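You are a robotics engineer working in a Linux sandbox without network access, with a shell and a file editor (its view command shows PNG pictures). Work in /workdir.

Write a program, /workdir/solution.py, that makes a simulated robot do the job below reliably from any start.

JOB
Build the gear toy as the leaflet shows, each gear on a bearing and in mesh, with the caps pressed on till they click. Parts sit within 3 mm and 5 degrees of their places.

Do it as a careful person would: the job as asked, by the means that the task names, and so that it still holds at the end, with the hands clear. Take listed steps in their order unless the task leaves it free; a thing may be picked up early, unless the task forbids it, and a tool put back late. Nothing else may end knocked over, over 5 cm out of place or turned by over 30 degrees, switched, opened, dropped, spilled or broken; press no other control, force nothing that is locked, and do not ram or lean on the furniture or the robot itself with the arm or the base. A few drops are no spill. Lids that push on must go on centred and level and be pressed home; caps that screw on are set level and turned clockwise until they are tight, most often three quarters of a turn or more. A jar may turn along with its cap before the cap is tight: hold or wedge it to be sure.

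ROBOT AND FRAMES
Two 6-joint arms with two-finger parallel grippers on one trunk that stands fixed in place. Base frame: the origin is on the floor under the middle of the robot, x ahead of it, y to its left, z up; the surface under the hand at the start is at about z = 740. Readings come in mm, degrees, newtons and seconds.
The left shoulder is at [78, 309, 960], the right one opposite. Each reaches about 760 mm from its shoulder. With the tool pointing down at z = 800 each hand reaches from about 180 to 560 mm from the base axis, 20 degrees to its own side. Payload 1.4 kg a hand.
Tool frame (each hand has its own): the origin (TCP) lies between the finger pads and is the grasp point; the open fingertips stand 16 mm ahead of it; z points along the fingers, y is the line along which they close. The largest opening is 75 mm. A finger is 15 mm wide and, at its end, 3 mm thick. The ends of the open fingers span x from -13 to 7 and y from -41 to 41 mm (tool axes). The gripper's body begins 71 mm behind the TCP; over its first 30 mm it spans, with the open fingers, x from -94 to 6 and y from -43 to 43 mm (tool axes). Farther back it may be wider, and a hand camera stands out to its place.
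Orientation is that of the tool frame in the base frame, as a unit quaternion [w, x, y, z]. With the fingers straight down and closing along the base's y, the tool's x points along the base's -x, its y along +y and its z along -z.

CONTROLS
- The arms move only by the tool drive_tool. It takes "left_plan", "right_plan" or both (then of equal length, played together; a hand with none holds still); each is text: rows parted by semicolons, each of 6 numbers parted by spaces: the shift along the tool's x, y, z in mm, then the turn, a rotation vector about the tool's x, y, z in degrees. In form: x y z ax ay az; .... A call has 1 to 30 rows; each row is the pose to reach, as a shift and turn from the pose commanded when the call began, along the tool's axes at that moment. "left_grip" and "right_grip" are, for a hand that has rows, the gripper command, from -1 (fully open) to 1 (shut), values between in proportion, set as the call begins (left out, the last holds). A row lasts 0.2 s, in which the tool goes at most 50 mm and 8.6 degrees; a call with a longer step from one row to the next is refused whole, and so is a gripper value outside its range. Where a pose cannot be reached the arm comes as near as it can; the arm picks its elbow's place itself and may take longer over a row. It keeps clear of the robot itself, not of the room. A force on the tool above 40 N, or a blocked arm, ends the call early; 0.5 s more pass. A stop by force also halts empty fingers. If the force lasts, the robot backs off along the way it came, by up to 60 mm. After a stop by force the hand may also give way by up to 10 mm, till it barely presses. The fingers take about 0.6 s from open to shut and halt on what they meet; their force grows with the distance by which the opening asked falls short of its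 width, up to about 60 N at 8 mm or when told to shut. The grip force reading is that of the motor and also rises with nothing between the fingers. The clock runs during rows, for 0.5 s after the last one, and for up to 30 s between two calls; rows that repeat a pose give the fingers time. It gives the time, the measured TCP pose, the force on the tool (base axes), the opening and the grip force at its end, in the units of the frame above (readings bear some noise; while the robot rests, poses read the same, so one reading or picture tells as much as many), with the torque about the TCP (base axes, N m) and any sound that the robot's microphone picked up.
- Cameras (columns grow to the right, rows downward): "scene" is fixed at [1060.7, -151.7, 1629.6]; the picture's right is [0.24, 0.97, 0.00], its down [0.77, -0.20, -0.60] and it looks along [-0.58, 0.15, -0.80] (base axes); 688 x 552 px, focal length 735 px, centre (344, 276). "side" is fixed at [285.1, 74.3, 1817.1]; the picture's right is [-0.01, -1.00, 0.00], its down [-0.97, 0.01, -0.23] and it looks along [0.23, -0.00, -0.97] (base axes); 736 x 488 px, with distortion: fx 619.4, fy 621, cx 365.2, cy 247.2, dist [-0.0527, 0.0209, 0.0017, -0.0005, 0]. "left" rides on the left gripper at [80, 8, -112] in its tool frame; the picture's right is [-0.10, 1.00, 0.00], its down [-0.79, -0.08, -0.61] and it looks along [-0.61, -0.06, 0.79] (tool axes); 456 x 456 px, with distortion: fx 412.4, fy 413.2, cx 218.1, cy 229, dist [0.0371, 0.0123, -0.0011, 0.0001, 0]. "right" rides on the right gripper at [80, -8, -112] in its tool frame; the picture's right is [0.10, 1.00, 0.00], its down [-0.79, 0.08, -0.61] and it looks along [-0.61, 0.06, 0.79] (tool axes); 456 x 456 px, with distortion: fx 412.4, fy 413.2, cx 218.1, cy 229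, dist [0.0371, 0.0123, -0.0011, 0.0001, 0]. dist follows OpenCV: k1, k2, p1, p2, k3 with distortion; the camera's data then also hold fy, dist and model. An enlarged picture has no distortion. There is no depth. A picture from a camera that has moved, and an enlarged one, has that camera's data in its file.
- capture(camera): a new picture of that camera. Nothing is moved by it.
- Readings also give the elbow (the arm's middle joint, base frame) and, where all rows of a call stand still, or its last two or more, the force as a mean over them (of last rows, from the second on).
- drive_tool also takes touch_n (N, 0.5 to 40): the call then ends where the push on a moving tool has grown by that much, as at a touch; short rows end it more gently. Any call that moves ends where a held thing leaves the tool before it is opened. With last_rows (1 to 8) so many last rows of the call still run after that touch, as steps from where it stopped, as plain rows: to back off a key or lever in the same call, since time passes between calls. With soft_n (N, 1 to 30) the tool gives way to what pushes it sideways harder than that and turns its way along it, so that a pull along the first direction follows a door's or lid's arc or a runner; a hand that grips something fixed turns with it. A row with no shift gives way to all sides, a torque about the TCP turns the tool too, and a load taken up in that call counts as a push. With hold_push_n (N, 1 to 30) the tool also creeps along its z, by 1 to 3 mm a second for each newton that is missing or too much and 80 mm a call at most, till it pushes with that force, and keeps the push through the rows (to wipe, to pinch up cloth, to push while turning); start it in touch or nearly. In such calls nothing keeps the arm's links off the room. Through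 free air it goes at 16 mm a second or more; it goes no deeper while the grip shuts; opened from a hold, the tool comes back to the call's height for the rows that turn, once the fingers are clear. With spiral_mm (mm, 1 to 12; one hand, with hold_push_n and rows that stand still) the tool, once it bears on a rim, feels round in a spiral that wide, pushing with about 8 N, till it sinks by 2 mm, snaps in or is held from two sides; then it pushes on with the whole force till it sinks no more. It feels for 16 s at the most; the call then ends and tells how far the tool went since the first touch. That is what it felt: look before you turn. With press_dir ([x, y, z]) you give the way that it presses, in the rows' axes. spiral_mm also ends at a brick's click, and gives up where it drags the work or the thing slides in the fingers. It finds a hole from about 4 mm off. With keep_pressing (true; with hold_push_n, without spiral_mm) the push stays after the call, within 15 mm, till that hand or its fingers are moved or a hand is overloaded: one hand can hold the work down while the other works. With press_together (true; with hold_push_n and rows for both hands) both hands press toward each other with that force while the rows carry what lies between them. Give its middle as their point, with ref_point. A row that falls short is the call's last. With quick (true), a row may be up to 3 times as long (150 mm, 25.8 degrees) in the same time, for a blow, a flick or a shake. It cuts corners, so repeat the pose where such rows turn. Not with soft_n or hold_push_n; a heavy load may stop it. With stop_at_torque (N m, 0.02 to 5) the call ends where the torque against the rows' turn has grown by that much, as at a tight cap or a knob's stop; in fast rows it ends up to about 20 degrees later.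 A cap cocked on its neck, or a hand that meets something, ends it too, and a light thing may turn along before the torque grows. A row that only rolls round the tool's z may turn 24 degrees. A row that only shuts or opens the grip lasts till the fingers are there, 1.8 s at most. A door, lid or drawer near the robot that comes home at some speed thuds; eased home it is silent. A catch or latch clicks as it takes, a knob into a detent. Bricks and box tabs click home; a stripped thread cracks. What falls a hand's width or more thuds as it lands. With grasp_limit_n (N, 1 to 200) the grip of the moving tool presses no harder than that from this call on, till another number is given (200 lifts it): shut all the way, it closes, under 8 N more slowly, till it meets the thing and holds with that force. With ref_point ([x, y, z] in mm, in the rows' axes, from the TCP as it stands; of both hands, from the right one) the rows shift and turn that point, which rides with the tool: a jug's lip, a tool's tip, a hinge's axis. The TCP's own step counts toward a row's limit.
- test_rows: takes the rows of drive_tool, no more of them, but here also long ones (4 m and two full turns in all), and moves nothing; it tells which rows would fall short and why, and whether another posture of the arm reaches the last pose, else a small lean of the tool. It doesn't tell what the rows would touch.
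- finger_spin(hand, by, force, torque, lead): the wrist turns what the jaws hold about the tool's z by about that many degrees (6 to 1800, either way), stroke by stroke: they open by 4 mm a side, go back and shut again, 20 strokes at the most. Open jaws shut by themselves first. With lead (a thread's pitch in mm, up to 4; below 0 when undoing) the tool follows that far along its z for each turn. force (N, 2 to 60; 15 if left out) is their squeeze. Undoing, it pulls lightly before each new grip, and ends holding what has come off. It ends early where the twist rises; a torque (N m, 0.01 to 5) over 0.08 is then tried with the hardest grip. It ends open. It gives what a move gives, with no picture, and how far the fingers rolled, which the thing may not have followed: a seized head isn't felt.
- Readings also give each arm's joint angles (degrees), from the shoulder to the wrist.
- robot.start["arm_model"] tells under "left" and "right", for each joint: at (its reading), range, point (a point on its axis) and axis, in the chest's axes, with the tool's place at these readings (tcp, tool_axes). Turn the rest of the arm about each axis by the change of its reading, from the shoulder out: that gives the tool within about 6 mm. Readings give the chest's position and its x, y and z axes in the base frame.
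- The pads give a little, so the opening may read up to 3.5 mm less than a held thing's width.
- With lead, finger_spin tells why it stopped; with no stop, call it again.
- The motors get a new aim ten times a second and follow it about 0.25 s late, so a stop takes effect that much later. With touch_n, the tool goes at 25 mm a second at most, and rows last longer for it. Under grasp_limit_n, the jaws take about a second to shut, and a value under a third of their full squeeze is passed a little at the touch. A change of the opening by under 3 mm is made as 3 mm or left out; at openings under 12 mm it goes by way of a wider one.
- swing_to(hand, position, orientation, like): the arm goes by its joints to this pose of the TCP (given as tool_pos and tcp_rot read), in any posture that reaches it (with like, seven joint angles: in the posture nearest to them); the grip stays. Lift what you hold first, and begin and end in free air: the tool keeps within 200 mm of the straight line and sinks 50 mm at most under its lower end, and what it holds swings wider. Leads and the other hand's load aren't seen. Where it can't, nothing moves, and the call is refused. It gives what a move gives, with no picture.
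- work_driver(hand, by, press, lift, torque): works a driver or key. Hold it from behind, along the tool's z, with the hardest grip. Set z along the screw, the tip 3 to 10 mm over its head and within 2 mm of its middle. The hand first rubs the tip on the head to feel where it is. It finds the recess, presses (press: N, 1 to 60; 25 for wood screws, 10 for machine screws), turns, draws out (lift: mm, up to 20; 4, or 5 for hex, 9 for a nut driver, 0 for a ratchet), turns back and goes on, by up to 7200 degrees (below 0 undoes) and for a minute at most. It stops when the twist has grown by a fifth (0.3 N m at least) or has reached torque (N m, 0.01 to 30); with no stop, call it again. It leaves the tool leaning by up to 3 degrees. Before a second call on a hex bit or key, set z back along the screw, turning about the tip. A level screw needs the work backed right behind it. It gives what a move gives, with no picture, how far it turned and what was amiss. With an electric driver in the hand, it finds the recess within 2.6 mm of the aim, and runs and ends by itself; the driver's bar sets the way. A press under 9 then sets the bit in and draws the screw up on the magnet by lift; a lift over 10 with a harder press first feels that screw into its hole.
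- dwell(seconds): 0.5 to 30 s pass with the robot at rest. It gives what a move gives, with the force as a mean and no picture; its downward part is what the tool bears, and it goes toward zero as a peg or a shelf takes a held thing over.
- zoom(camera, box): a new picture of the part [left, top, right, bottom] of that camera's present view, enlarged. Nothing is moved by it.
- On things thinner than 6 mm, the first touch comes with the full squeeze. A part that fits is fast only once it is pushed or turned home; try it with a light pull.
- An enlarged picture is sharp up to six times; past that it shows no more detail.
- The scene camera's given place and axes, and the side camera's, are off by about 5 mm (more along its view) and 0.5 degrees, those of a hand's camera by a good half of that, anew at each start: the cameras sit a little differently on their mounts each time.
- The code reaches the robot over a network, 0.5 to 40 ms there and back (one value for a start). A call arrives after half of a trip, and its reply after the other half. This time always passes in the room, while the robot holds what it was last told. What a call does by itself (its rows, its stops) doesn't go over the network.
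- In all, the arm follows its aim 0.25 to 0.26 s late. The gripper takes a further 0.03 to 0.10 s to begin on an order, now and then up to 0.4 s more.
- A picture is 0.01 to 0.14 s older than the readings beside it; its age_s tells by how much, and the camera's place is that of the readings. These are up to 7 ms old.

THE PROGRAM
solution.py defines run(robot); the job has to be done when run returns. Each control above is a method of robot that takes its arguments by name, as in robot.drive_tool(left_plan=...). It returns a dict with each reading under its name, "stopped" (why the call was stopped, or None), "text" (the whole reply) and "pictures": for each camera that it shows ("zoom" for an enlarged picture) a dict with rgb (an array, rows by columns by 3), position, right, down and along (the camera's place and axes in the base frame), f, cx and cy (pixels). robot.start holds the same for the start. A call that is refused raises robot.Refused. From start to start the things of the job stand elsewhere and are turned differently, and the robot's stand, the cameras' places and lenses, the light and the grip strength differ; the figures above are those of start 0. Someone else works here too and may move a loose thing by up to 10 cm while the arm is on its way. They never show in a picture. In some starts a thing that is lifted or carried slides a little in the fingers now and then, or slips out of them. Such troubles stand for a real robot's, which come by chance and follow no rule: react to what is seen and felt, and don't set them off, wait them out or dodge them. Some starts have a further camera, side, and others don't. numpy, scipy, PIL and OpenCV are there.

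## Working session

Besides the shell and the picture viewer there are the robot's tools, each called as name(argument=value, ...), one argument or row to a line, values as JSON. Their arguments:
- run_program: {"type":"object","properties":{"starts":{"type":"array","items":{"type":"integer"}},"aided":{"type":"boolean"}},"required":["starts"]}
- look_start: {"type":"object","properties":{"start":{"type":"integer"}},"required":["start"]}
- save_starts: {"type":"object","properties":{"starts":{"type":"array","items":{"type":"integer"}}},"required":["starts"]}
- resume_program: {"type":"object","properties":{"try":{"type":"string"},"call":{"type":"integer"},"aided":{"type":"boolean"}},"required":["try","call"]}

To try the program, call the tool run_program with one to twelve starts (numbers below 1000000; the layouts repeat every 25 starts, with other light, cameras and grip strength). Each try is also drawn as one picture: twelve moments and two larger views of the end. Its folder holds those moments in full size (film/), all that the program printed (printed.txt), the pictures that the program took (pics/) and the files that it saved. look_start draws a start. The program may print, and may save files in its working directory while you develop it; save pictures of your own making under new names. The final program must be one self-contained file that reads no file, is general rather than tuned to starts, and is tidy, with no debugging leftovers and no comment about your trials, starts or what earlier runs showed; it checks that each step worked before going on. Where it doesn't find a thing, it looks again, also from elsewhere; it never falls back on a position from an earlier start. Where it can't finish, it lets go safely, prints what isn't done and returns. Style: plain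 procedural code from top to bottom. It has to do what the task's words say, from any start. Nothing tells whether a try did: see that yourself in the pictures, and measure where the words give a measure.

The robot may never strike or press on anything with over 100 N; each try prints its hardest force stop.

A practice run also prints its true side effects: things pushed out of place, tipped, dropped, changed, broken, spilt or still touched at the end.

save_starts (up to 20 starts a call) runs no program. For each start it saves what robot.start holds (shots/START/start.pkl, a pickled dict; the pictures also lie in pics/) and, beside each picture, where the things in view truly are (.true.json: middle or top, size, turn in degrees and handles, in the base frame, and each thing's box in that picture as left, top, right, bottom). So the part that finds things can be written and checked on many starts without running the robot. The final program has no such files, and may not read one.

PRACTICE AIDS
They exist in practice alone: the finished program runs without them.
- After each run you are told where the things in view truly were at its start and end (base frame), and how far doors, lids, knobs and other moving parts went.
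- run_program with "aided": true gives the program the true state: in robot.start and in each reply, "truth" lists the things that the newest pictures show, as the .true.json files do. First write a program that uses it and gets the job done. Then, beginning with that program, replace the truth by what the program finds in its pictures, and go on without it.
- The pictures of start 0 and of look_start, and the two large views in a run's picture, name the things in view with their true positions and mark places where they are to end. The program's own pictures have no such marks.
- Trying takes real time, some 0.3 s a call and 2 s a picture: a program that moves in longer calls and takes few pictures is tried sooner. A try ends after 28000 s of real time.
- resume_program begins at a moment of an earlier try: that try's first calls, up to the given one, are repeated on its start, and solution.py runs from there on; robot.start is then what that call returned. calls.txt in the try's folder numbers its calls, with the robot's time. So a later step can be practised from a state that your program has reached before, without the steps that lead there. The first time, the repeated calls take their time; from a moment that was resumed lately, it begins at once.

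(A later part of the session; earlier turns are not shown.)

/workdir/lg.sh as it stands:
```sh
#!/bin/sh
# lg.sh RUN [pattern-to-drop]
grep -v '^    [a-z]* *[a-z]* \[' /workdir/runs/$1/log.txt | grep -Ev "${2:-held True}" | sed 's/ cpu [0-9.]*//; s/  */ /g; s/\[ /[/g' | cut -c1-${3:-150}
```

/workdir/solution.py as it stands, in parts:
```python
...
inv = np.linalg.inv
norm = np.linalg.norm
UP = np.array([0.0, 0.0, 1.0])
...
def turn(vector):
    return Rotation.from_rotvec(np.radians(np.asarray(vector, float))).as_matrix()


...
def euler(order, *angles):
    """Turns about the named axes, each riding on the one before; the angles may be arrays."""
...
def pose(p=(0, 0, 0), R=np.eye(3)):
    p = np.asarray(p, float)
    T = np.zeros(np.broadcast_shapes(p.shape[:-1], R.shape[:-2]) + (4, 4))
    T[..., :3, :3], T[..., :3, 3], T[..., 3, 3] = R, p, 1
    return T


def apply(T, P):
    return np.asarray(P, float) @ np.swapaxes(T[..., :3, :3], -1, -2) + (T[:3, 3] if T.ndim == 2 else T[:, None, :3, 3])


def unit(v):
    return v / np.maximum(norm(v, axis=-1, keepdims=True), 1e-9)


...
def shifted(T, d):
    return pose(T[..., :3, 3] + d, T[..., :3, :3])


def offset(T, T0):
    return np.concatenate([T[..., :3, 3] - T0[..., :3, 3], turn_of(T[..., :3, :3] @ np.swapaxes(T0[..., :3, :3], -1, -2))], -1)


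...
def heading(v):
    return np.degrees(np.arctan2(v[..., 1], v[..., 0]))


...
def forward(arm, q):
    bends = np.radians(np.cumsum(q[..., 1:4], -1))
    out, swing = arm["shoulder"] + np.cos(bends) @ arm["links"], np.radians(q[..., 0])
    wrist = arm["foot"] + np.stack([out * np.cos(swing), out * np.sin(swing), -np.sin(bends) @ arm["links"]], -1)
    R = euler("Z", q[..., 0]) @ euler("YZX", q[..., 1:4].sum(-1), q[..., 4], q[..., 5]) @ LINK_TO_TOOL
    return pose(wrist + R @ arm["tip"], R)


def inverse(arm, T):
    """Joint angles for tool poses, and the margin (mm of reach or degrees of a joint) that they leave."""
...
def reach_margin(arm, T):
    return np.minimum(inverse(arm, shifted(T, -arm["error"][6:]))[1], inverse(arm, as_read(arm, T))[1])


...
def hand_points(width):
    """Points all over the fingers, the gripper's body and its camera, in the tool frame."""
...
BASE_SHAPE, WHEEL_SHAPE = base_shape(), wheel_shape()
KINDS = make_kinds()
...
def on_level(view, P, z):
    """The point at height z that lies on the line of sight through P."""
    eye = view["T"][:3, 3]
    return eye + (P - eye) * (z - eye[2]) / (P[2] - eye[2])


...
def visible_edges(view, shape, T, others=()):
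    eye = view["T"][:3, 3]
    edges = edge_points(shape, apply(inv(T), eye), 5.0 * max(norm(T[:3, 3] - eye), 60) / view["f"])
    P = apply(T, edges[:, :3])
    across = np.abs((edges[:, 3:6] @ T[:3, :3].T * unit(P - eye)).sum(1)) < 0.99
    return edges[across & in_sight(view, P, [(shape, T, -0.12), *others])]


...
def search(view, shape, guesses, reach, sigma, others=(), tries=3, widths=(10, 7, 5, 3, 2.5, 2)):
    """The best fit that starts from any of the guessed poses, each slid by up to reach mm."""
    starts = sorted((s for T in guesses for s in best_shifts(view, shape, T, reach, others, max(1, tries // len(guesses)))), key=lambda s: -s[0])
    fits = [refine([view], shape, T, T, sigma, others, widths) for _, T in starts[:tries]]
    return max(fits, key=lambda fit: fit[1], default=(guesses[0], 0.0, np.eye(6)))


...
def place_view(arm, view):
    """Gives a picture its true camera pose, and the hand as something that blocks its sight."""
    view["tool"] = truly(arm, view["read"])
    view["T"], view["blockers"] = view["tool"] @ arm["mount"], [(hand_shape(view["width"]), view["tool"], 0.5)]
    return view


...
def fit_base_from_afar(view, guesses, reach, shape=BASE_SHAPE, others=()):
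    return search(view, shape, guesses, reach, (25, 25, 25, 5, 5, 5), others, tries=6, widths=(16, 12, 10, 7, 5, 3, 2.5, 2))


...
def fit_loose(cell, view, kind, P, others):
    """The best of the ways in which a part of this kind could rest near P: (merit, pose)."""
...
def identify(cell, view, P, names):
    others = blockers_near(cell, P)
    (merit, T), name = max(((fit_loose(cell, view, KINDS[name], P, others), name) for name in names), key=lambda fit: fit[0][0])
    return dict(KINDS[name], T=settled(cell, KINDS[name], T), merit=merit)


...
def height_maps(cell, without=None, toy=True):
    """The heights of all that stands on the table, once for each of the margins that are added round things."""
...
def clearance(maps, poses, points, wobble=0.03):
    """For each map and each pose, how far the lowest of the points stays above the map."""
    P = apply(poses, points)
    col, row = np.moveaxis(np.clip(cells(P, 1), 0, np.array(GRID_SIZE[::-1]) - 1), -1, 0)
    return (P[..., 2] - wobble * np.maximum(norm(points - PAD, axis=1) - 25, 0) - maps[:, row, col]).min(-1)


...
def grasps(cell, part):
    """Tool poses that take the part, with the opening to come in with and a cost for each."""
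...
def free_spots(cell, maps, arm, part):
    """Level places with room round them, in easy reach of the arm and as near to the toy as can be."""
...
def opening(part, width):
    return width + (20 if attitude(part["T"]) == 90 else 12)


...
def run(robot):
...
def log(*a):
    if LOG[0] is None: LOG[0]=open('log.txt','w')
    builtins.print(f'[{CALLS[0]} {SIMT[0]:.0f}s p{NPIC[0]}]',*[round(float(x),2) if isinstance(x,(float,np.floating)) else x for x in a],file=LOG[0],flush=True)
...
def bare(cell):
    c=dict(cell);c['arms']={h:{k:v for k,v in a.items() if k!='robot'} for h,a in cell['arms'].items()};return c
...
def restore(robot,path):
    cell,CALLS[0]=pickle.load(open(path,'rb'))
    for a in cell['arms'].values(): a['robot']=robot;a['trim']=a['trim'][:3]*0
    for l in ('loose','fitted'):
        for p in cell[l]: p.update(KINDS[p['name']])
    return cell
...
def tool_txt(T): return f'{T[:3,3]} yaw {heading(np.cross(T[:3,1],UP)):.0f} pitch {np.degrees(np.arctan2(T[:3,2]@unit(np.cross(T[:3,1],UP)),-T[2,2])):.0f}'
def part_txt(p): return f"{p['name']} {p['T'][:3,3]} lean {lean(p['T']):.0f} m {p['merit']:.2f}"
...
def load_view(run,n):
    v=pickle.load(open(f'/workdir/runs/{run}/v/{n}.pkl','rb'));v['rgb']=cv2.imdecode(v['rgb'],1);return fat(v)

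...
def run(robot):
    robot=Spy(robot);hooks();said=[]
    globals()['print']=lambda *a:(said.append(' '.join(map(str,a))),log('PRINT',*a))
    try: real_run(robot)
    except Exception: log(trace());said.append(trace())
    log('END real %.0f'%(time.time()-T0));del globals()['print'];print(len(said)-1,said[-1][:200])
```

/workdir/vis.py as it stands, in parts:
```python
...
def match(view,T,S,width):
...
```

```bash
cd /workdir && cat > t_id.py <<'E'
import re,sys,json,glob
from solution import *
from multiprocessing import Pool
def truth(s):
    d=json.load(open(sorted(glob.glob(f'/workdir/shots/{s}/pics/*scene*.true.json'))[0]));d=d if isinstance(d,list) else d.get('things',d)
    return d
def job(run):
    out=[];cp='runs/%s/cp_1.pkl'%run;tr=truth(int(run.split('start')[1])%25);C=np.array([t['centre'] for t in tr]);
    cell=restore(None,cp);cell['fitted']=[];cell['loose']=[];cell['pegs']=None;cell['base']=pose((0,0,0))
    txt=open(f'runs/{run}/log.txt').read();B=np.array(re.search(r'BASE \[(.*?)\]',txt)[1].split(),float);off=B-C[0]+(0,0,49)
    for l in txt.split('\n'):
        if 'BASE' in l: break
        m=re.match(r"\[\d+ \d+s p(\d+)\]\s+identify \[(.*?)\] (\[.*?\]) -> (.*) \[(.*?)\] lean (\d+) m (\S+)",l)
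        if m and float(m[7])>.5:
            v=load_view(run,int(m[1]));p=identify(cell,v,np.array(m[2].split(),float),[m[4]]);P=p['T'][:3,3]-off;k=norm((C-P)[:,:2],axis=1).argmin()
            if norm((C[k]-P)[:2])<20:
                u=unit((P-v['T'][:3,3])*(1,1,0));d=P-C[k];out.append((v['hand'][0],p['sort'][0],norm((P-v['T'][:3,3])[:2]),d@u,np.cross(u,d)[2]))
    return run+str(off)+' '+' '.join('%s%s%.0f:%.0f/%.0f'%o for o in sorted(out,key=lambda o:(o[0],o[2])))
with Pool(2) as P:
    for o in P.map(job,sys.argv[1:]): print(o)
E
python3 t_id.py 027_start2 028_start0 028_start1 028_start4 028_start5 028_start8 | sed 's/  */ /g'
```

```text
027_start2[-6.9 1.2 0.2] lg228:-4/1 lg362:-2/-1 lg406:-9/-0 lg417:-3/-1 rc257:-4/-2 rs278:-6/-2 rb304:-3/-3 rb313:-4/-2 rb324:-3/-3 rb366:-9/-0 rg366:-3/1 rs388:-5/-2 rb402:-10/0 rs413:-5/-2 rs413:-3/0
028_start0[-3.4 5. -0.6] lg183:-5/-0 lg204:-4/-1 lg340:-5/-0 lg340:-4/-1 lg438:-9/2 rc220:-3/-1 rs280:-3/1 rb309:-1/-0 rb319:-2/-0 rb327:-4/1 rb374:-6/2 rb410:-7/3 rs423:-5/1 rs451:-6/1 rs460:-9/3
028_start1[-3.2 5.6 0.1] lg214:-6/1 lg318:-4/0 lg348:-7/1 lg412:-5/-1 ls428:-1/1 lg430:-7/1 rs287:-9/-1 rb312:-2/-1 rb320:-6/-2 rb323:-3/-0 rb370:-17/1 rs402:-3/1 rb406:-19/2
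028_start4[10.7 -1.7 -0.6] lg234:1/-1 lg380:-0/-1 rc207:-6/2 rg227:-2/0 rb305:-4/-2 rb311:-8/-3 rb315:-7/-3 rb320:-5/-1 rb335:-9/-2 rs368:-9/-3 rg437:-3/-1 rs443:-6/-1 rs454:-11/-3
028_start5[-3.9 2.1 -2. ] lg226:-2/-1 lg315:-3/-2 lg422:-8/-0 rc252:-2/-0 rg291:-2/0 rb306:-3/-1 rb316:-3/-2 rb318:-2/-1 rb325:-3/-1 rb328:-3/-1 rs368:-4/-1 rs370:-2/-1 rs437:-5/-1 rg440:-5/0 rs447:-5/-1
028_start8[ 0.7 -3.8 -0.8] lg241:-1/1 lg350:-2/0 lg420:-7/2 lg455:-6/2 rc165:-1/1 rb304:-4/-2 rb312:-4/-2 rb321:-9/-2 rb324:-10/-2 rg325:-2/2 rs379:-6/-2 rs386:-10/-2 rb403:-13/0 rs434:-8/-2 rs456:-14/-1
```

```bash
cd /workdir && grep -A18 '^\[175 172s p70\] SURVEY' runs/028_start0/log.txt | grep -E 'yellow sp|red gear'; ./lg.sh 028_start5 'sight' | awk '/CHECKPOINT 11/{f=1} f' | head -16; cat > t_plan.py <<'E'
import re,sys
from solution import *
def from_log(run,which=0):
    txt=open(f'runs/{run}/log.txt').read();cell=restore(None,'runs/028_start0/cp_1.pkl')
    m=re.search(r'CAL \[(.*?)\] \[(.*?)\] (\S+)',txt)
    for a,e in zip(cell['arms'].values(),(m[1],m[2])): a['error']=np.array(e.split(),float)
    cell['table']=float(m[3]);cell['mat']=pose(np.array(re.search(r'mat \[(.*?)\]',txt)[1].split(),float))
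    t=re.findall(r'TOY \[(.*?)\] (\S+)',txt)[-1];cell['base']=pose(np.array(t[0].split(),float),euler('Z',float(t[1])))
    blk=txt.split('SURVEY')[1:][which];cell['fitted']=[];cell['loose']=[]
    for n,p,l,me in re.findall(r'\n    ([a-z ]*) \[(.*?)\] lean (\d+) m (\S+)',blk): cell['loose'].append(dict(KINDS[n],T=pose(np.array(p.split(),float),euler('Y',float(l))),merit=float(me)))
    cell['pegs']=[p['T'][:3,3] for p in cell['loose'] if p['sort']=='bearing']
    return cell
def why(cell,part):
    maps=height_maps(cell,part)
    for arm in cell['arms'].values():
        for poses,width,cost in grasps(cell,part):
            m=np.minimum(reach_margin(arm,poses),reach_margin(arm,shifted(poses,50*UP)));ok=(m>3)&np.isfinite(cost)
            if not ok.any(): print(arm['hand'],'no reach',m.max());continue
            g=clearance(maps,poses[ok],hand_points(opening(part,width)))[0];k=g.argmax();print(arm['hand'],ok.sum(),'clear',(g>.3).sum(),'best gap %.1f'%g[k],tool_txt(poses[ok][k]),'free spots',len(free_spots(cell,maps,arm,part)))
if __name__=='__main__':
    for run,name in (('028_start9','orange spacer'),('028_start0','yellow spacer')):
        cell=from_log(run,-1);part=[p for p in cell['loose'] if p['name']==name][0];print(part_txt(part));why(cell,part)
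E
python3 t_plan.py
```

```text
    red gear [560.   66.8 761.8] lean 1 m 0.65 
    yellow spacer [682.2 -10.1 750.5] lean 0 m 0.98
[531 479s p176] CHECKPOINT 11 real 989
[531 479s p176] PLAN yellow gear [508.1 224.5 760.6] lean 1 m 0.68 left [506.1 226.1 775.8] yaw -38 pitch 15 goal (0,)
[536 488s p177] look 0.73 from plan [0.9 6.7 -0.2] lean 1 
[542 494s p178] picked True yellow gear [509. 231.2 760.4] lean 1 m 0.68 w 27.2 G [1.6 0.3 16.2]
[548 500s p179] identify [438.9 119.7 761.5] ['yellow gear'] -> yellow gear [438.9 118.7 760.4] lean 1 m 0.74
[548 500s p179] PLAN yellow gear [438.9 118.7 760.4] lean 1 m 0.74 right [436. 115.7 775.9] yaw 45 pitch 25 goal seat
[553 510s p180] look 0.67 from plan [10.7 -0.3 1.6] lean 0 
[553 510s p180] picked False yellow gear [449.6 118.4 760.2] lean 0 m 0.74 w 41.3 G [0. 0. 0.]
[553 510s p180] PLAN yellow gear [449.6 118.4 760.2] lean 0 m 0.74 right [446.7 115.4 775.7] yaw 45 pitch 25 goal seat
[557 513s p181] look 0.02 from plan [38.7 8.4 1.8] lean 2 
[562 522s p183] identify [528.7 130.1 756. ] ['yellow gear'] -> yellow gear [529.4 129.8 760.5] lean 1 m 0.72
[562 522s p183] SURVEY missing [] 
[562 522s p183] picked False yellow gear [449.6 118.4 760.2] lean 0 m 0.74 w 41.3 G [0. 0. 0.]
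[562 522s p183] PLAN yellow gear [529.4 129.8 760.5] lean 1 m 0.72 left [526.5 131.5 776. ] yaw -30 pitch 20 goal (0,)
[564 526s p184] look 0.72 from plan [1.5 3.3 -0.1] lean 1 
[570 532s p185] picked True yellow gear [530.9 133. 760.4] lean 1 m 0.72 w 27.5 G [3.3 0.3 16.2]
orange spacer [ 686.4 -170.4  745.7] lean 0 m 0.53
right 64 clear 0 best gap -6.9 [ 680.  -170.4  759. ] yaw 0 pitch 40 free spots 14
left no reach -31.025266893022604
yellow spacer [682.2 -10.1 750.5] lean 0 m 0.98
right 33 clear 0 best gap -3.9 [674.8 -12.1 760.1] yaw 15 pitch 50 free spots 9
left 32 clear 0 best gap -9.5 [674.8  -8.1 760.1] yaw -15 pitch 50 free spots 10
```

```bash
cd /workdir && cat > t_sag.py <<'E'
import re,sys,json,glob
from solution import *
from multiprocessing import Pool
def truth(s):
    d=json.load(open(sorted(glob.glob(f'/workdir/shots/{s}/pics/*scene*.true.json'))[0]));return d if isinstance(d,list) else d.get('things',d)
def job(run):
    cp='runs/%s/cp_1.pkl'%run;tr=truth(int(run.split('start')[1])%25);C=np.array([t['centre'] for t in tr]);
    cell=restore(None,cp);cell['fitted']=[];cell['loose']=[];cell['pegs']=None
    txt=open(f'runs/{run}/log.txt').read();m=re.search(r'p(\d+)\] BASE \[(.*?)\] (\S+)',txt);B=pose(np.array(m[2].split(),float),euler('Z',float(m[3])));off=B[:3,3]-C[0]+(0,0,49)
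    S=[];R=[]
    for n in range(1,int(m[1])):
        v=load_view(run,n)
        if v['f']>430: continue
        arm=cell['arms'][v['hand']];v=place_view(arm,v)
        if len(visible_edges(v,BASE_SHAPE,B))<150: continue
        T,s,info=fit_base_from_afar(v,[B],30)
        if s>.45: S.append((n,v['hand'],v['read'],inv(v['T'])@T,info))
    cell['base']=pose((0,0,0))
    for l in txt.split('\n'):
        if 'BASE' in l: break
        m=re.match(r"\[\d+ \d+s p(\d+)\]\s+identify \[(.*?)\] (\[.*?\]) -> (.*) \[(.*?)\] lean (\d+) m (\S+)",l)
        if m and float(m[7])>.5:
            v=load_view(run,int(m[1]));T=fit_loose(cell,v,KINDS[m[4]],np.array(m[2].split(),float),[])[1];P=T[:3,3]-off;k=norm((C-P)[:,:2],axis=1).argmin()
            if norm((C[k]-P)[:2])<25 and 'blue gear'!=m[4]: R.append((v['hand'],v['read'],unit(apply(inv(v['T']),T[:3,3])),C[k]+(0,0,.5*('bear' in m[4]))))
    return run,bare(cell)['arms'],B,C[0]-(0,0,49),S,R
with Pool(2) as P: pickle.dump(P.map(job,sys.argv[1:]),open('sag.pkl','wb'))
E
python3 t_sag.py 027_start2 028_start0 028_start1 028_start4 028_start5 028_start8; cat > t_sag2.py <<'E'
from solution import *
D=pickle.load(open('sag.pkl','rb'))
def tool(arm,read,x):
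    q=inverse(arm,read)[0];b=np.radians(np.cumsum(q[1:4]));c=np.cos(b)
    sag=np.array([0,x[12]*(c[0]+.55*c[1]-1),x[13]*(c[1]-.9),x[14]*c[2],0,0])
    return shifted(forward(arm,q+x[:6]+sag),x[6:9])@pose(R=turn(x[9:12]))@arm['finger_mount']
for label,sg,nmax,rays in (('now',1e-3,16,0),('all views',1e-3,99,0),('sag',1.5,16,0),('sag all',1.5,99,0),('sag+truth',1.5,99,1),('truth',1e-3,99,1)):
  print(label);E=[]
  for run,arms,B,C0,S,R in D:
    def un(x): return pose(B[:3,3]+x[:3],euler('Z',heading(B[:3,0])+x[3])),dict(zip(arms,x[4:].reshape(2,15)))
    def ray_err(x):
        b,X=un(x);o=[]
        for h,read,d,C in R:
            T=tool(arms[h],read,X[h]);C=C+b[:3,3]-C0;P=on_level(dict(T=T),apply(T,d*100),C[2]);u=unit((P-T[:3,3])*(1,1,0));o.append(((P-C)@u,np.cross(u,P-C)[2]))
        return np.array(o)
    def f(x):
        b,X=un(x)
        r=[np.linalg.cholesky(inv(inv(info)+np.diag([1,1,1,.25,.25,.25])**2)).T@offset(tool(arms[h],read,X[h])@seen,b) for n,h,read,seen,info in S if n<=nmax]
        return np.r_[np.concatenate(r),x[4:]/np.tile([1,1.5,2,4,4,4,15,15,15,.3,.3,.3,sg,sg,sg],2),(b[2,3]-749)/6,ray_err(x).ravel()/2 if rays else []]
    s=least_squares(f,np.zeros(34),loss='soft_l1');e=ray_err(s.x);E.append(e)
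    if sg>1: print('  ',run,'cost %.0f'%s.cost,[v[9:] for v in un(s.x)[1].values()],e.mean(0),e.std(0))
  E=np.concatenate(E);print('   mean',E.mean(0),'std',E.std(0),'max',np.abs(E).max(0))
E
python3 t_sag2.py | sed 's/array//g; s/  */ /g'
```

```text
now
 mean [-5.5 -0.4] std [3.7 1.5] max [19.7 3.1]
all views
 mean [-3.9 -0.8] std [3.7 1.6] max [15.7 4. ]
sag
 027_start2 cost 36 [([-0.4, -0.1, -0.1, -0.3, 0.3, 0.4]), ([-0.1, -0.1, -0.1, 0.2, 0.1, 0.6])] [-4.3 -1.8] [2.8 1.3]
 028_start0 cost 50 [([0.2, 0.1, 0. , 0.4, 0.8, 0.7]), ([-0.1, 0.1, 0. , -0.1, 0.2, 0.8])] [-2.1 0.8] [2.1 1.5]
 028_start1 cost 44 [([ 0.1, -0.1, 0. , 1.1, -0.1, 1.9]), ([0. , 0.1, 0. , 0.3, 0.1, 0.6])] [-1.9 -1. ] [5.3 2. ]
 028_start4 cost 37 [([ 0.1, -0.2, 0.1, 0. , -0.1, 0.5]), ([-0.2, -0.2, -0.1, -1.2, 9.4, -0.4])] [-5.1 -2.2] [3.1 1.6]
 028_start5 cost 47 [([-0.2, -0. , -0.1, 0.2, 0.5, 0.9]), ([ 0.1, -0. , 0.1, -0.6, 0.2, -0. ])] [-1.7 -2. ] [3.1 0.9]
 028_start8 cost 63 [([ 0.1, -0.2, 0. , -0.3, 0.1, 0.5]), ([-0.1, -0.1, -0.1, 0.8, 0.4, 1.4])] [-3.8 -2. ] [4.7 1.8]
 mean [-3.1 -1.4] std [3.9 1.9] max [14.1 4.8]
sag all
 027_start2 cost 40 [([-0.5, -0.1, -0.1, -0.1, 0.1, 0.9]), ([-0.1, -0.1, -0.1, 0.3, -0. , 0.9])] [-2.7 -1.8] [2.8 1.3]
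 028_start0 cost 59 [([0.2, 0.1, 0. , 0.5, 0.5, 1. ]), ([-0.1, 0.2, 0. , -0.2, 0.1, 0.7])] [-1.1 0.6] [2.3 1.4]
 028_start1 cost 57 [([-0. , 0. , 0. , 0.9, 0.8, 1.9]), ([0. , 0.1, 0.1, 0.2, 0.1, 0.6])] [-2.1 -0.5] [4.8 1.6]
 028_start4 cost 48 [([ 0.1, -0.2, 0.1, 0.3, -0.3, 0.9]), ([-0.1, -0.1, -0.1, -0.5, 6.7, 0.7])] [-3.3 -2. ] [3. 1.3]
 028_start5 cost 56 [([-0.3, 0.1, -0. , 0.4, 0.4, 0.7]), ([ 0.1, -0. , 0.1, -0.6, 0.2, -0. ])] [-1.2 -0.4] [3.4 0.2]
 028_start8 cost 80 [([ 0.2, -0.2, -0. , -0.4, -0. , 0.7]), ([-0.1, -0.1, -0.1, 0.6, 0.5, 1. ])] [-3.4 -3.2] [4.2 2.5]
 mean [-2.3 -1.2] std [3.6 2. ] max [13.2 6.5]
sag+truth
 027_start2 cost 49 [([-0.4, -0.1, -0.1, 0.4, 0.2, 1.1]), ([-0.2, -0.1, -0. , 0.4, -0.2, 1.2])] [-0.9 -0.3] [1.6 0.6]
 028_start0 cost 65 [([0.2, 0.1, 0. , 0.5, 0.5, 1.2]), ([-0.1, 0.2, 0. , -0.1, 0. , 0.8])] [-0.3 0.2] [1.6 0.7]
 028_start1 cost 68 [([ 0. , 0. , -0.1, 1.2, 0.8, 1.8]), ([0. , 0.1, 0.1, 0.2, 0.1, 0.7])] [-1.6 -0.1] [3.6 0.7]
 028_start4 cost 54 [([ 0.1, -0.1, 0. , 0.8, -0.2, 1.2]), ([-0.2, -0.1, -0.1, -0.4, 6.6, 0.7])] [-0.8 -0.3] [1.3 0.6]
 028_start5 cost 60 [([-0.3, 0. , -0. , 0.4, 0.5, 0.8]), ([ 0. , -0. , 0.1, -0. , 0.2, 1. ])] [ 0. -0.3] [0.9 0.8]
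 028_start8 cost 95 [([ 0.1, -0.1, -0.1, 0.4, -0. , 1.1]), ([-0.1, -0.1, -0.1, 0.7, 0.5, 1.1])] [-0.6 -0.3] [2.2 0.7]
 mean [-0.7 -0.2] std [2.1 0.7] max [10.4 3.1]
truth
 mean [-1.6 -0.3] std [2.2 0.9] max [11.4 2.2]
```

```bash
cd /workdir && ls && wc -l src/*.py && cat build.sh && cat src/a_math.py src/b_arm.py src/c_shapes.py
```

```text
__pycache__
b2.pkl
build.sh
bundle.py
bundle2.py
cal.pkl
devlib.py
exp1.py
exp2.py
exp3.py
exp4.py
exp5.py
exp6.py
full.py
kin.py
lg.sh
m1.png
m2.png
mont.py
pics
recs.py
runs
sag.pkl
shapes.py
shots
show.py
solution.py
src
start0
t1.py
t10.py
t11.py
t12.py
t13.py
t14.py
t15.py
t16.py
t17.py
t18.py
t19.py
t2.py
t20.py
t21.py
t22.py
t23.py
t24.py
t3.py
t4.py
t5.py
t6.py
t7.py
t8.py
t9.py
t_id.py
t_plan.py
t_sag.py
t_sag2.py
t_slide.py
vis.py
x_lag.py
   85 src/a_math.py
   68 src/b_arm.py
  156 src/c_shapes.py
  188 src/d_vision.py
  149 src/e_motion.py
  120 src/f_calibrate.py
  238 src/g_survey.py
  220 src/h_plan.py
  103 src/i_handle.py
  154 src/j_thread.py
   69 src/k_base.py
   84 src/l_job.py
 1634 total
#!/bin/sh
cd /workdir && cat src/*.py "$@" > solution.py && python3 -c "import solution"
"""Builds the gear toy: spacers, bearings, gears and caps go onto the five axles in the leaflet's order."""
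import cv2
import numpy as np
from scipy.ndimage import distance_transform_edt
from scipy.optimize import least_squares
from scipy.spatial import ConvexHull
from scipy.spatial.transform import Rotation

cv2.setNumThreads(1)
inv = np.linalg.inv
norm = np.linalg.norm
UP = np.array([0.0, 0.0, 1.0])
HANDS = ("right", "left")


# ---------------------------------------------------------------- poses (4 x 4, mm and degrees)

def turn(vector):
    return Rotation.from_rotvec(np.radians(np.asarray(vector, float))).as_matrix()


def turn_of(R):
    return np.degrees(Rotation.from_matrix(R).as_rotvec())


def euler(order, *angles):
    """Turns about the named axes, each riding on the one before; the angles may be arrays."""
    R = np.eye(3)
    for name, angle in zip(order, angles):
        K, a = np.cross(np.eye(3), np.eye(3)["XYZ".index(name)]), np.radians(angle)[..., None, None]
        R = R @ (np.eye(3) + np.sin(a) * K + (1 - np.cos(a)) * (K @ K))
    return R


def pose(p=(0, 0, 0), R=np.eye(3)):
    p = np.asarray(p, float)
    T = np.zeros(np.broadcast_shapes(p.shape[:-1], R.shape[:-2]) + (4, 4))
    T[..., :3, :3], T[..., :3, 3], T[..., 3, 3] = R, p, 1
    return T


def apply(T, P):
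    return np.asarray(P, float) @ np.swapaxes(T[..., :3, :3], -1, -2) + (T[:3, 3] if T.ndim == 2 else T[:, None, :3, 3])


def unit(v):
    return v / np.maximum(norm(v, axis=-1, keepdims=True), 1e-9)


def wrap(angle, period=360.0):
    return (angle + period / 2) % period - period / 2


def nudged(T, x):
    """T shifted by x[:3] and turned about its origin by x[3:], both along the base's axes."""
    return pose(T[:3, 3] + x[:3], turn(x[3:]) @ T[:3, :3])


def shifted(T, d):
    return pose(T[..., :3, 3] + d, T[..., :3, :3])


def offset(T, T0):
    return np.concatenate([T[..., :3, 3] - T0[..., :3, 3], turn_of(T[..., :3, :3] @ np.swapaxes(T0[..., :3, :3], -1, -2))], -1)


def turn_between(a, b):
    """The least rotation that takes the unit vector a to b."""
    axis = np.cross(a, b)
    return turn(unit(axis) * np.degrees(np.arctan2(norm(axis), a @ b)))


def heading(v):
    return np.degrees(np.arctan2(v[..., 1], v[..., 0]))


def lean(T):
    return np.degrees(np.arccos(np.clip(T[..., 2, 2], -1, 1)))


def facing(yaw, pitch, roll=0.0):
    """Tool orientation: straight down at pitch 0; a positive pitch swings the fingers out toward the heading yaw."""
    return euler("ZYZ", yaw, 180.0 - np.asarray(pitch), roll)


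# ---------------------------------------------------------------- the arms' geometry

LINK_TO_TOOL = np.array([[0.0, 0, 1], [0, 1, 0], [-1, 0, 0]])
USED_JOINTS = [0, 1, 3, 4, 5, 6]


def arm_from_model(start, hand):
    """Link lengths and limits, with the joints counted as: swing, three bends (downward), side bend, roll."""
    model, chest = start["arm_model"][hand], np.array(start["chest position"], float)
    at, span, point, axis = (np.array(model[k], float)[USED_JOINTS] for k in ("at", "range", "point", "axis"))
    point += chest
    tool = pose(model["tcp"] + chest, Rotation.from_matrix(np.array(model["tool_axes"]).T).as_matrix())
    wrist = point[4] + axis[4] * ((point[5] - point[4]) @ axis[4])
    arm = dict(hand=hand, foot=np.r_[point[0, :2], point[1, 2]], shoulder=norm(point[1, :2] - point[0, :2]),
               links=norm(np.diff([point[1], point[2], point[3], wrist], axis=0), axis=1),
               tip=(tool[:3, 3] - wrist) @ tool[:3, :3], limits=np.tile([-360.0, 360.0], (6, 1)))
    q = inverse(arm, tool)[0]
    side = euler("ZY", q[0], q[1:4].sum())
    arm["sign"] = np.sign((axis * [UP, side[:, 1], side[:, 1], side[:, 1], side[:, 2], tool[:3, 2]]).sum(1))
    arm["zero"] = q - arm["sign"] * at
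    arm["limits"] = np.sort(span * arm["sign"][:, None] + arm["zero"][:, None], axis=1)
    return arm


def forward(arm, q):
    bends = np.radians(np.cumsum(q[..., 1:4], -1))
    out, swing = arm["shoulder"] + np.cos(bends) @ arm["links"], np.radians(q[..., 0])
    wrist = arm["foot"] + np.stack([out * np.cos(swing), out * np.sin(swing), -np.sin(bends) @ arm["links"]], -1)
    R = euler("Z", q[..., 0]) @ euler("YZX", q[..., 1:4].sum(-1), q[..., 4], q[..., 5]) @ LINK_TO_TOOL
    return pose(wrist + R @ arm["tip"], R)


def inverse(arm, T):
    """Joint angles for tool poses, and the margin (mm of reach or degrees of a joint) that they leave."""
    wrist = T[..., :3, 3] - T[..., :3, :3] @ arm["tip"] - arm["foot"]
    swing = heading(wrist)
    M = euler("Z", -swing) @ T[..., :3, :3] @ LINK_TO_TOOL.T
    last = np.arctan2(-M[..., 2, 0], M[..., 0, 0])
    a, b, c = arm["links"]
    out, down = norm(wrist[..., :2], axis=-1) - arm["shoulder"] - c * np.cos(last), -wrist[..., 2] - c * np.sin(last)
    span = np.hypot(out, down)
    elbow = np.arccos(np.clip((span ** 2 - a * a - b * b) / (2 * a * b), -1, 1))
    first = np.arctan2(down, out) - np.arctan2(b * np.sin(elbow), a + b * np.cos(elbow))
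    q = np.stack([swing, *np.degrees([first, elbow, last - first - elbow, np.arcsin(np.clip(M[..., 1, 0], -1, 1)),
                                      np.arctan2(-M[..., 1, 2], M[..., 1, 1])])], -1)
    return q, np.minimum(a + b - span, np.minimum(q - arm["limits"][:, 0], arm["limits"][:, 1] - q).min(-1))


def bent(arm, q, elbow):
    """The joint angles q brought inside their ranges, with the elbow bent by at least so many degrees."""
    q = q + np.maximum(elbow - q[..., 2:3], 0) * (0, -0.5, 1, -0.5, 0, 0)
    return np.clip(q, arm["limits"][:, 0] + 1, arm["limits"][:, 1] - 1)


def truly(arm, T):
    """Where the tool really is when the motors read T."""
    return shifted(forward(arm, inverse(arm, T)[0] + arm["error"][:6]), arm["error"][6:])


def as_read(arm, T):
    """What the motors read when the tool really is at T."""
    return forward(arm, inverse(arm, shifted(T, -arm["error"][6:]))[0] - arm["error"][:6])


def reach_margin(arm, T):
    return np.minimum(inverse(arm, shifted(T, -arm["error"][6:]))[1], inverse(arm, as_read(arm, T))[1])


# ---------------------------------------------------------------- the shapes of the toy and of the hand
# A shape lists its edges as rings (x, y, radius, z, weight), tubes (x, y, radius, z0, z1, weight) and
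# lines (from, to, weight), and what blocks the view as solids (x, y, radius, z0, z1) and convex hulls.

COLOURS = ("red", "orange", "yellow", "green", "blue")
STEP = 11.0
AXLES = np.array([((i - 2) * 35.5, 10.25 if i % 2 else -10.25, 54.0 + STEP * i) for i in range(5)])
PLATE_TOP, COLLAR_TOP, MAT_THICKNESS = 15.65, 17.5, 9.0
PLATE = np.array([(sx * 96.3 + 13.7 * np.cos(a), sy * 36.3 + 13.7 * np.sin(a))
                  for k, (sx, sy) in enumerate([(1, 1), (-1, 1), (-1, -1), (1, -1)])
                  for a in np.radians(90 * k + np.linspace(0, 90, 4))])
WHEEL_PITCH, PINION_PITCH = 360 / 22, 360 / 10
HANDLE = (19.3, 0.0, 24.6)


def hull(points):
    return np.unique(ConvexHull(points).equations.round(5), axis=0)


def base_shape():
    shape = dict(rings=[], tubes=[], lines=[], solids=[])
    for x, y, top in AXLES:
        shape["rings"] += [(x, -40.0, 5.04, PLATE_TOP + 0.1, 1.5), (x, y, 2.73, top, 1.5), (x, y, 3.97, top - 1.94, 1),
                           (x, y, 7.9, COLLAR_TOP, 0.5)]
        shape["tubes"] += [(x, y, 3.97, COLLAR_TOP, top - 1.94, 1)]
        shape["solids"] += [(x, y, 3.97, PLATE_TOP, top - 1.94), (x, y, 2.73, PLATE_TOP, top)]
    levels = ((PLATE - 0.94 * np.sign(PLATE), PLATE_TOP, 0.4), (PLATE, PLATE_TOP - 0.94, 0.4), (PLATE, 7.0, 1))
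    shape["lines"] = [((*p, z), (*q, z), weight) for outline, z, weight in levels for p, q in zip(outline, np.roll(outline, 1, 0))]
    shape["hulls"] = [hull([(*p, z) for outline, z, _ in levels for p in outline])]
    return shape


def spacer_shape(height):
    h = height / 2 - 0.43
    rings = [(0, 0, r, side * (h - drop), weight) for side in (-1, 1) for r, drop, weight in ((8.06, 0, 1.2), (4.13, 0.4, 1))]
    return dict(rings=rings, tubes=[(0, 0, 8.06, -h, h, 1.5)], solids=[(0, 0, 8.06, 0.4 - h, h - 0.4)])


def bearing_shape():
    rings = [(0, 0, r, side * z, weight) for side in (-1, 1)
             for r, z, weight in ((11, 3.0, 1), (8.83, 3.47, 1), (5.94, 3.09, 1), (4.04, 3.49, 0.7))]
    return dict(rings=rings, tubes=[(0, 0, 11, -3.0, 3.0, 1.5)], solids=[(0, 0, 11, -3.0, 3.0)])


def cap_shape():
    return dict(rings=[(0, 0, 9, -6.7, 1), (0, 0, 9, 5, 1), (0, 0, 7, 7, 1), (0, 0, 4.1, -6.8, 1.5)],
                tubes=[(0, 0, 9, -6.7, 5, 1.5)], solids=[(0, 0, 9, -6.7, 5), (0, 0, 7, 0, 7)])


def teeth(count, profile, low, high):
    """Edges of a ring of teeth; the profile gives (radius, half width) from the root to the tip."""
    lines = []
    for R in euler("Z", np.arange(count) * 360 / count):
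        for side in (-1, 1):
            flank = [R @ (r, side * w, high) for r, w in profile]
            lines += [(p, q, 1) for p, q in zip(flank, flank[1:])]
        lines.append((R @ (profile[-1][0], 0, low), R @ (profile[-1][0], 0, high), 0.5))
    return lines


def wheel_shape():
    return dict(rings=[(0, 0, 24.15, -5, 1), (0, 0, 4.24, 12.08, 2)], solids=[(0, 0, 25.5, -13, -5.1), (0, 0, 9, -13, 12)],
                lines=teeth(22, [(24.15, 2.09), (27.1, 1.59), (29.5, 0.56)], -12.24, -5))


def gear_shape(crank):
    shape = wheel_shape()
    if crank:
        x, y, top = HANDLE
        shape["rings"] += [(0, 0, 10.36, 12.5, 1), (0, 0, 10.36, -5, 0.5), (x, y, 4.44, top - 1.5, 1), (x, y, 2.96, top, 1),
                           (x, y, 3.47, -5, 1)]
        shape["tubes"] = [(0, 0, 10.36, -5, 12.5, 1), (x, y, 4.44, top - 13, top - 1.5, 1), (x, y, 3.47, -5, 7, 1)]
        shape["solids"] += [(0, 0, 10.36, -13, 12), (x, y, 3.47, -5, top), (x, y, 4.44, top - 13, top - 1.5)]
    else:
        shape["lines"] += teeth(10, [(9, 0.47), (12.16, 0.49), (14.6, 0.25)], -5, 12.78)
        shape["rings"] += [(0, 0, 9, 13, 1)]
        shape["solids"] += [(0, 0, 12, -13, 9)]
    return shape


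def make_kinds():
    """For each kind of part: its size, the width that the fingers take it by and how far down they may reach."""
    kinds = {"bearing": dict(sort="bearing", colour=None, radius=11.0, height=7.0, grip=22.0, depth=7.5, shape=bearing_shape()),
             "cap": dict(sort="cap", colour=None, radius=9.0, height=14.0, grip=18.0, depth=10.5, shape=cap_shape())}
    for i, colour in enumerate(COLOURS):
        kinds[colour + " gear"] = dict(sort="gear", colour=colour, radius=29.5, height=26.0, grip=20.7 if i == 4 else 29.2,
                                       depth=15.0, shape=gear_shape(i == 4), crank=i == 4)
        if i:
            kinds[colour + " spacer"] = dict(sort="spacer", colour=colour, radius=7.9, height=STEP * i, grip=15.8, depth=17.0,
                                             shape=spacer_shape(STEP * i))
    for name, kind in kinds.items():
        kind.update(name=name, bulk=[(0, 0, kind["radius"], -kind["height"] / 2, kind["height"] / 2)])
        if kind["sort"] == "gear":
            kind["bulk"] = [(0, 0, 29.5, -13, -5), (0, 0, kind["grip"] / 2, -5, 13)] + [(*HANDLE[:2], 4.5, -5, HANDLE[2])] * kind["crank"]
    return kinds


def bulk_points(solids, T):
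    """For each of the solids, points round its two ends."""
    ring = euler("Z", np.arange(0, 360, 22.5))[:, :, 0]
    return [apply(T, np.concatenate([r * ring + (x, y, z) for z in ends])) for x, y, r, *ends in solids]


def toy_shape(fitted):
    """The base with the parts that are on it. Of the gears, which may turn, only the hubs' edges count."""
    shape = {key: list(items) for key, items in BASE_SHAPE.items()}
    for part in fitted:
        own = dict(part["shape"], lines=[])
        if part["sort"] == "gear":
            own = dict(solids=part["bulk"], rings=[ring for ring in own["rings"] if ring[0] == 0 and ring[3] > 0])
        for key, items in own.items():
            for x, y, r, *rest in items:
                heights = 1 if key == "rings" else 2
                shape[key].append((*apply(part["seat"], (x, y, 0))[:2], r, *np.add(rest[:heights], part["seat"][2, 3]), *rest[heights:]))
    return shape


def finger_outline(width):
    """The edges of the fingers as the hand's camera sees them, in the tool frame."""
    edges = [((6.2, 3.47, 11.6), (6.2, 7.6, -11.4), 1), ((6.2, 7.6, -11.4), (6.2, 21.8, -45.3), 1),
             ((6.2, 0, 15.7), (6.2, 2.74, 15.7), 4), ((4.2, 0, 15.7), (-6.8, 0.07, 15.7), 1),
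             ((-6.8, 0.07, 15.7), (-20.8, 0.25, -0.3), 1), ((-20.8, 0.25, -0.3), (-40.8, 1.56, -25.3), 1)]
    return dict(lines=[(*(np.add([p, q], (0, width / 2, 0)) * (1, side, 1)), weight) for p, q, weight in edges for side in (-1, 1)])


def finger_pieces(width):
    levels = [(-6, 3.2, 16), (-29, 7.6, -11), (-47, 16, -31), (-66, 22, -46), (-95, 24.5, -53)]
    slices = [np.array([(x, width / 2 + y, z) for x in (front, 7) for y in (0, thick)]) for front, thick, z in levels]
    return [np.r_[a, b] * (1, side, 1) for a, b in zip(slices, slices[1:]) for side in (-1, 1)]


def box(xs, ys, zs):
    return np.array([(x, y, z) for z in zs for x in xs for y in ys], float)


def hand_shape(width):
    pieces = finger_pieces(width) + [box((-95, 7), (-65, 65), (-53, -90))]
    return dict(hulls=[hull(piece) for piece in pieces])


def hand_points(width):
    """Points all over the fingers, the gripper's body and its camera, in the tool frame."""
    pieces = [(piece, (4, 1, 5)) for piece in finger_pieces(width)[:2]] + [(piece, (6, 2, 3)) for piece in finger_pieces(width)[2:]]
    pieces += [(box((-95, 7), (-45, 45), (-56, -88)), (9, 8, 2)), (box((7, 72), (-20, 20), (-116, -128)), (6, 4, 2)),
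               (box((72, 100), (-22, 22), (-106, -135)), (4, 5, 3))]
    points = []
    for corners, counts in pieces:
        u, v, w = (np.linspace([1, 0], [0, 1], max(n, 2)) for n in counts)
        points.append(np.einsum("ka,ib,jc,abcd->kijd", w, u, v, corners.reshape(2, 2, 2, 3)).reshape(-1, 3))
    return np.unique(np.concatenate(points).round(1), axis=0)


BASE_SHAPE, WHEEL_SHAPE = base_shape(), wheel_shape()
KINDS = make_kinds()
```

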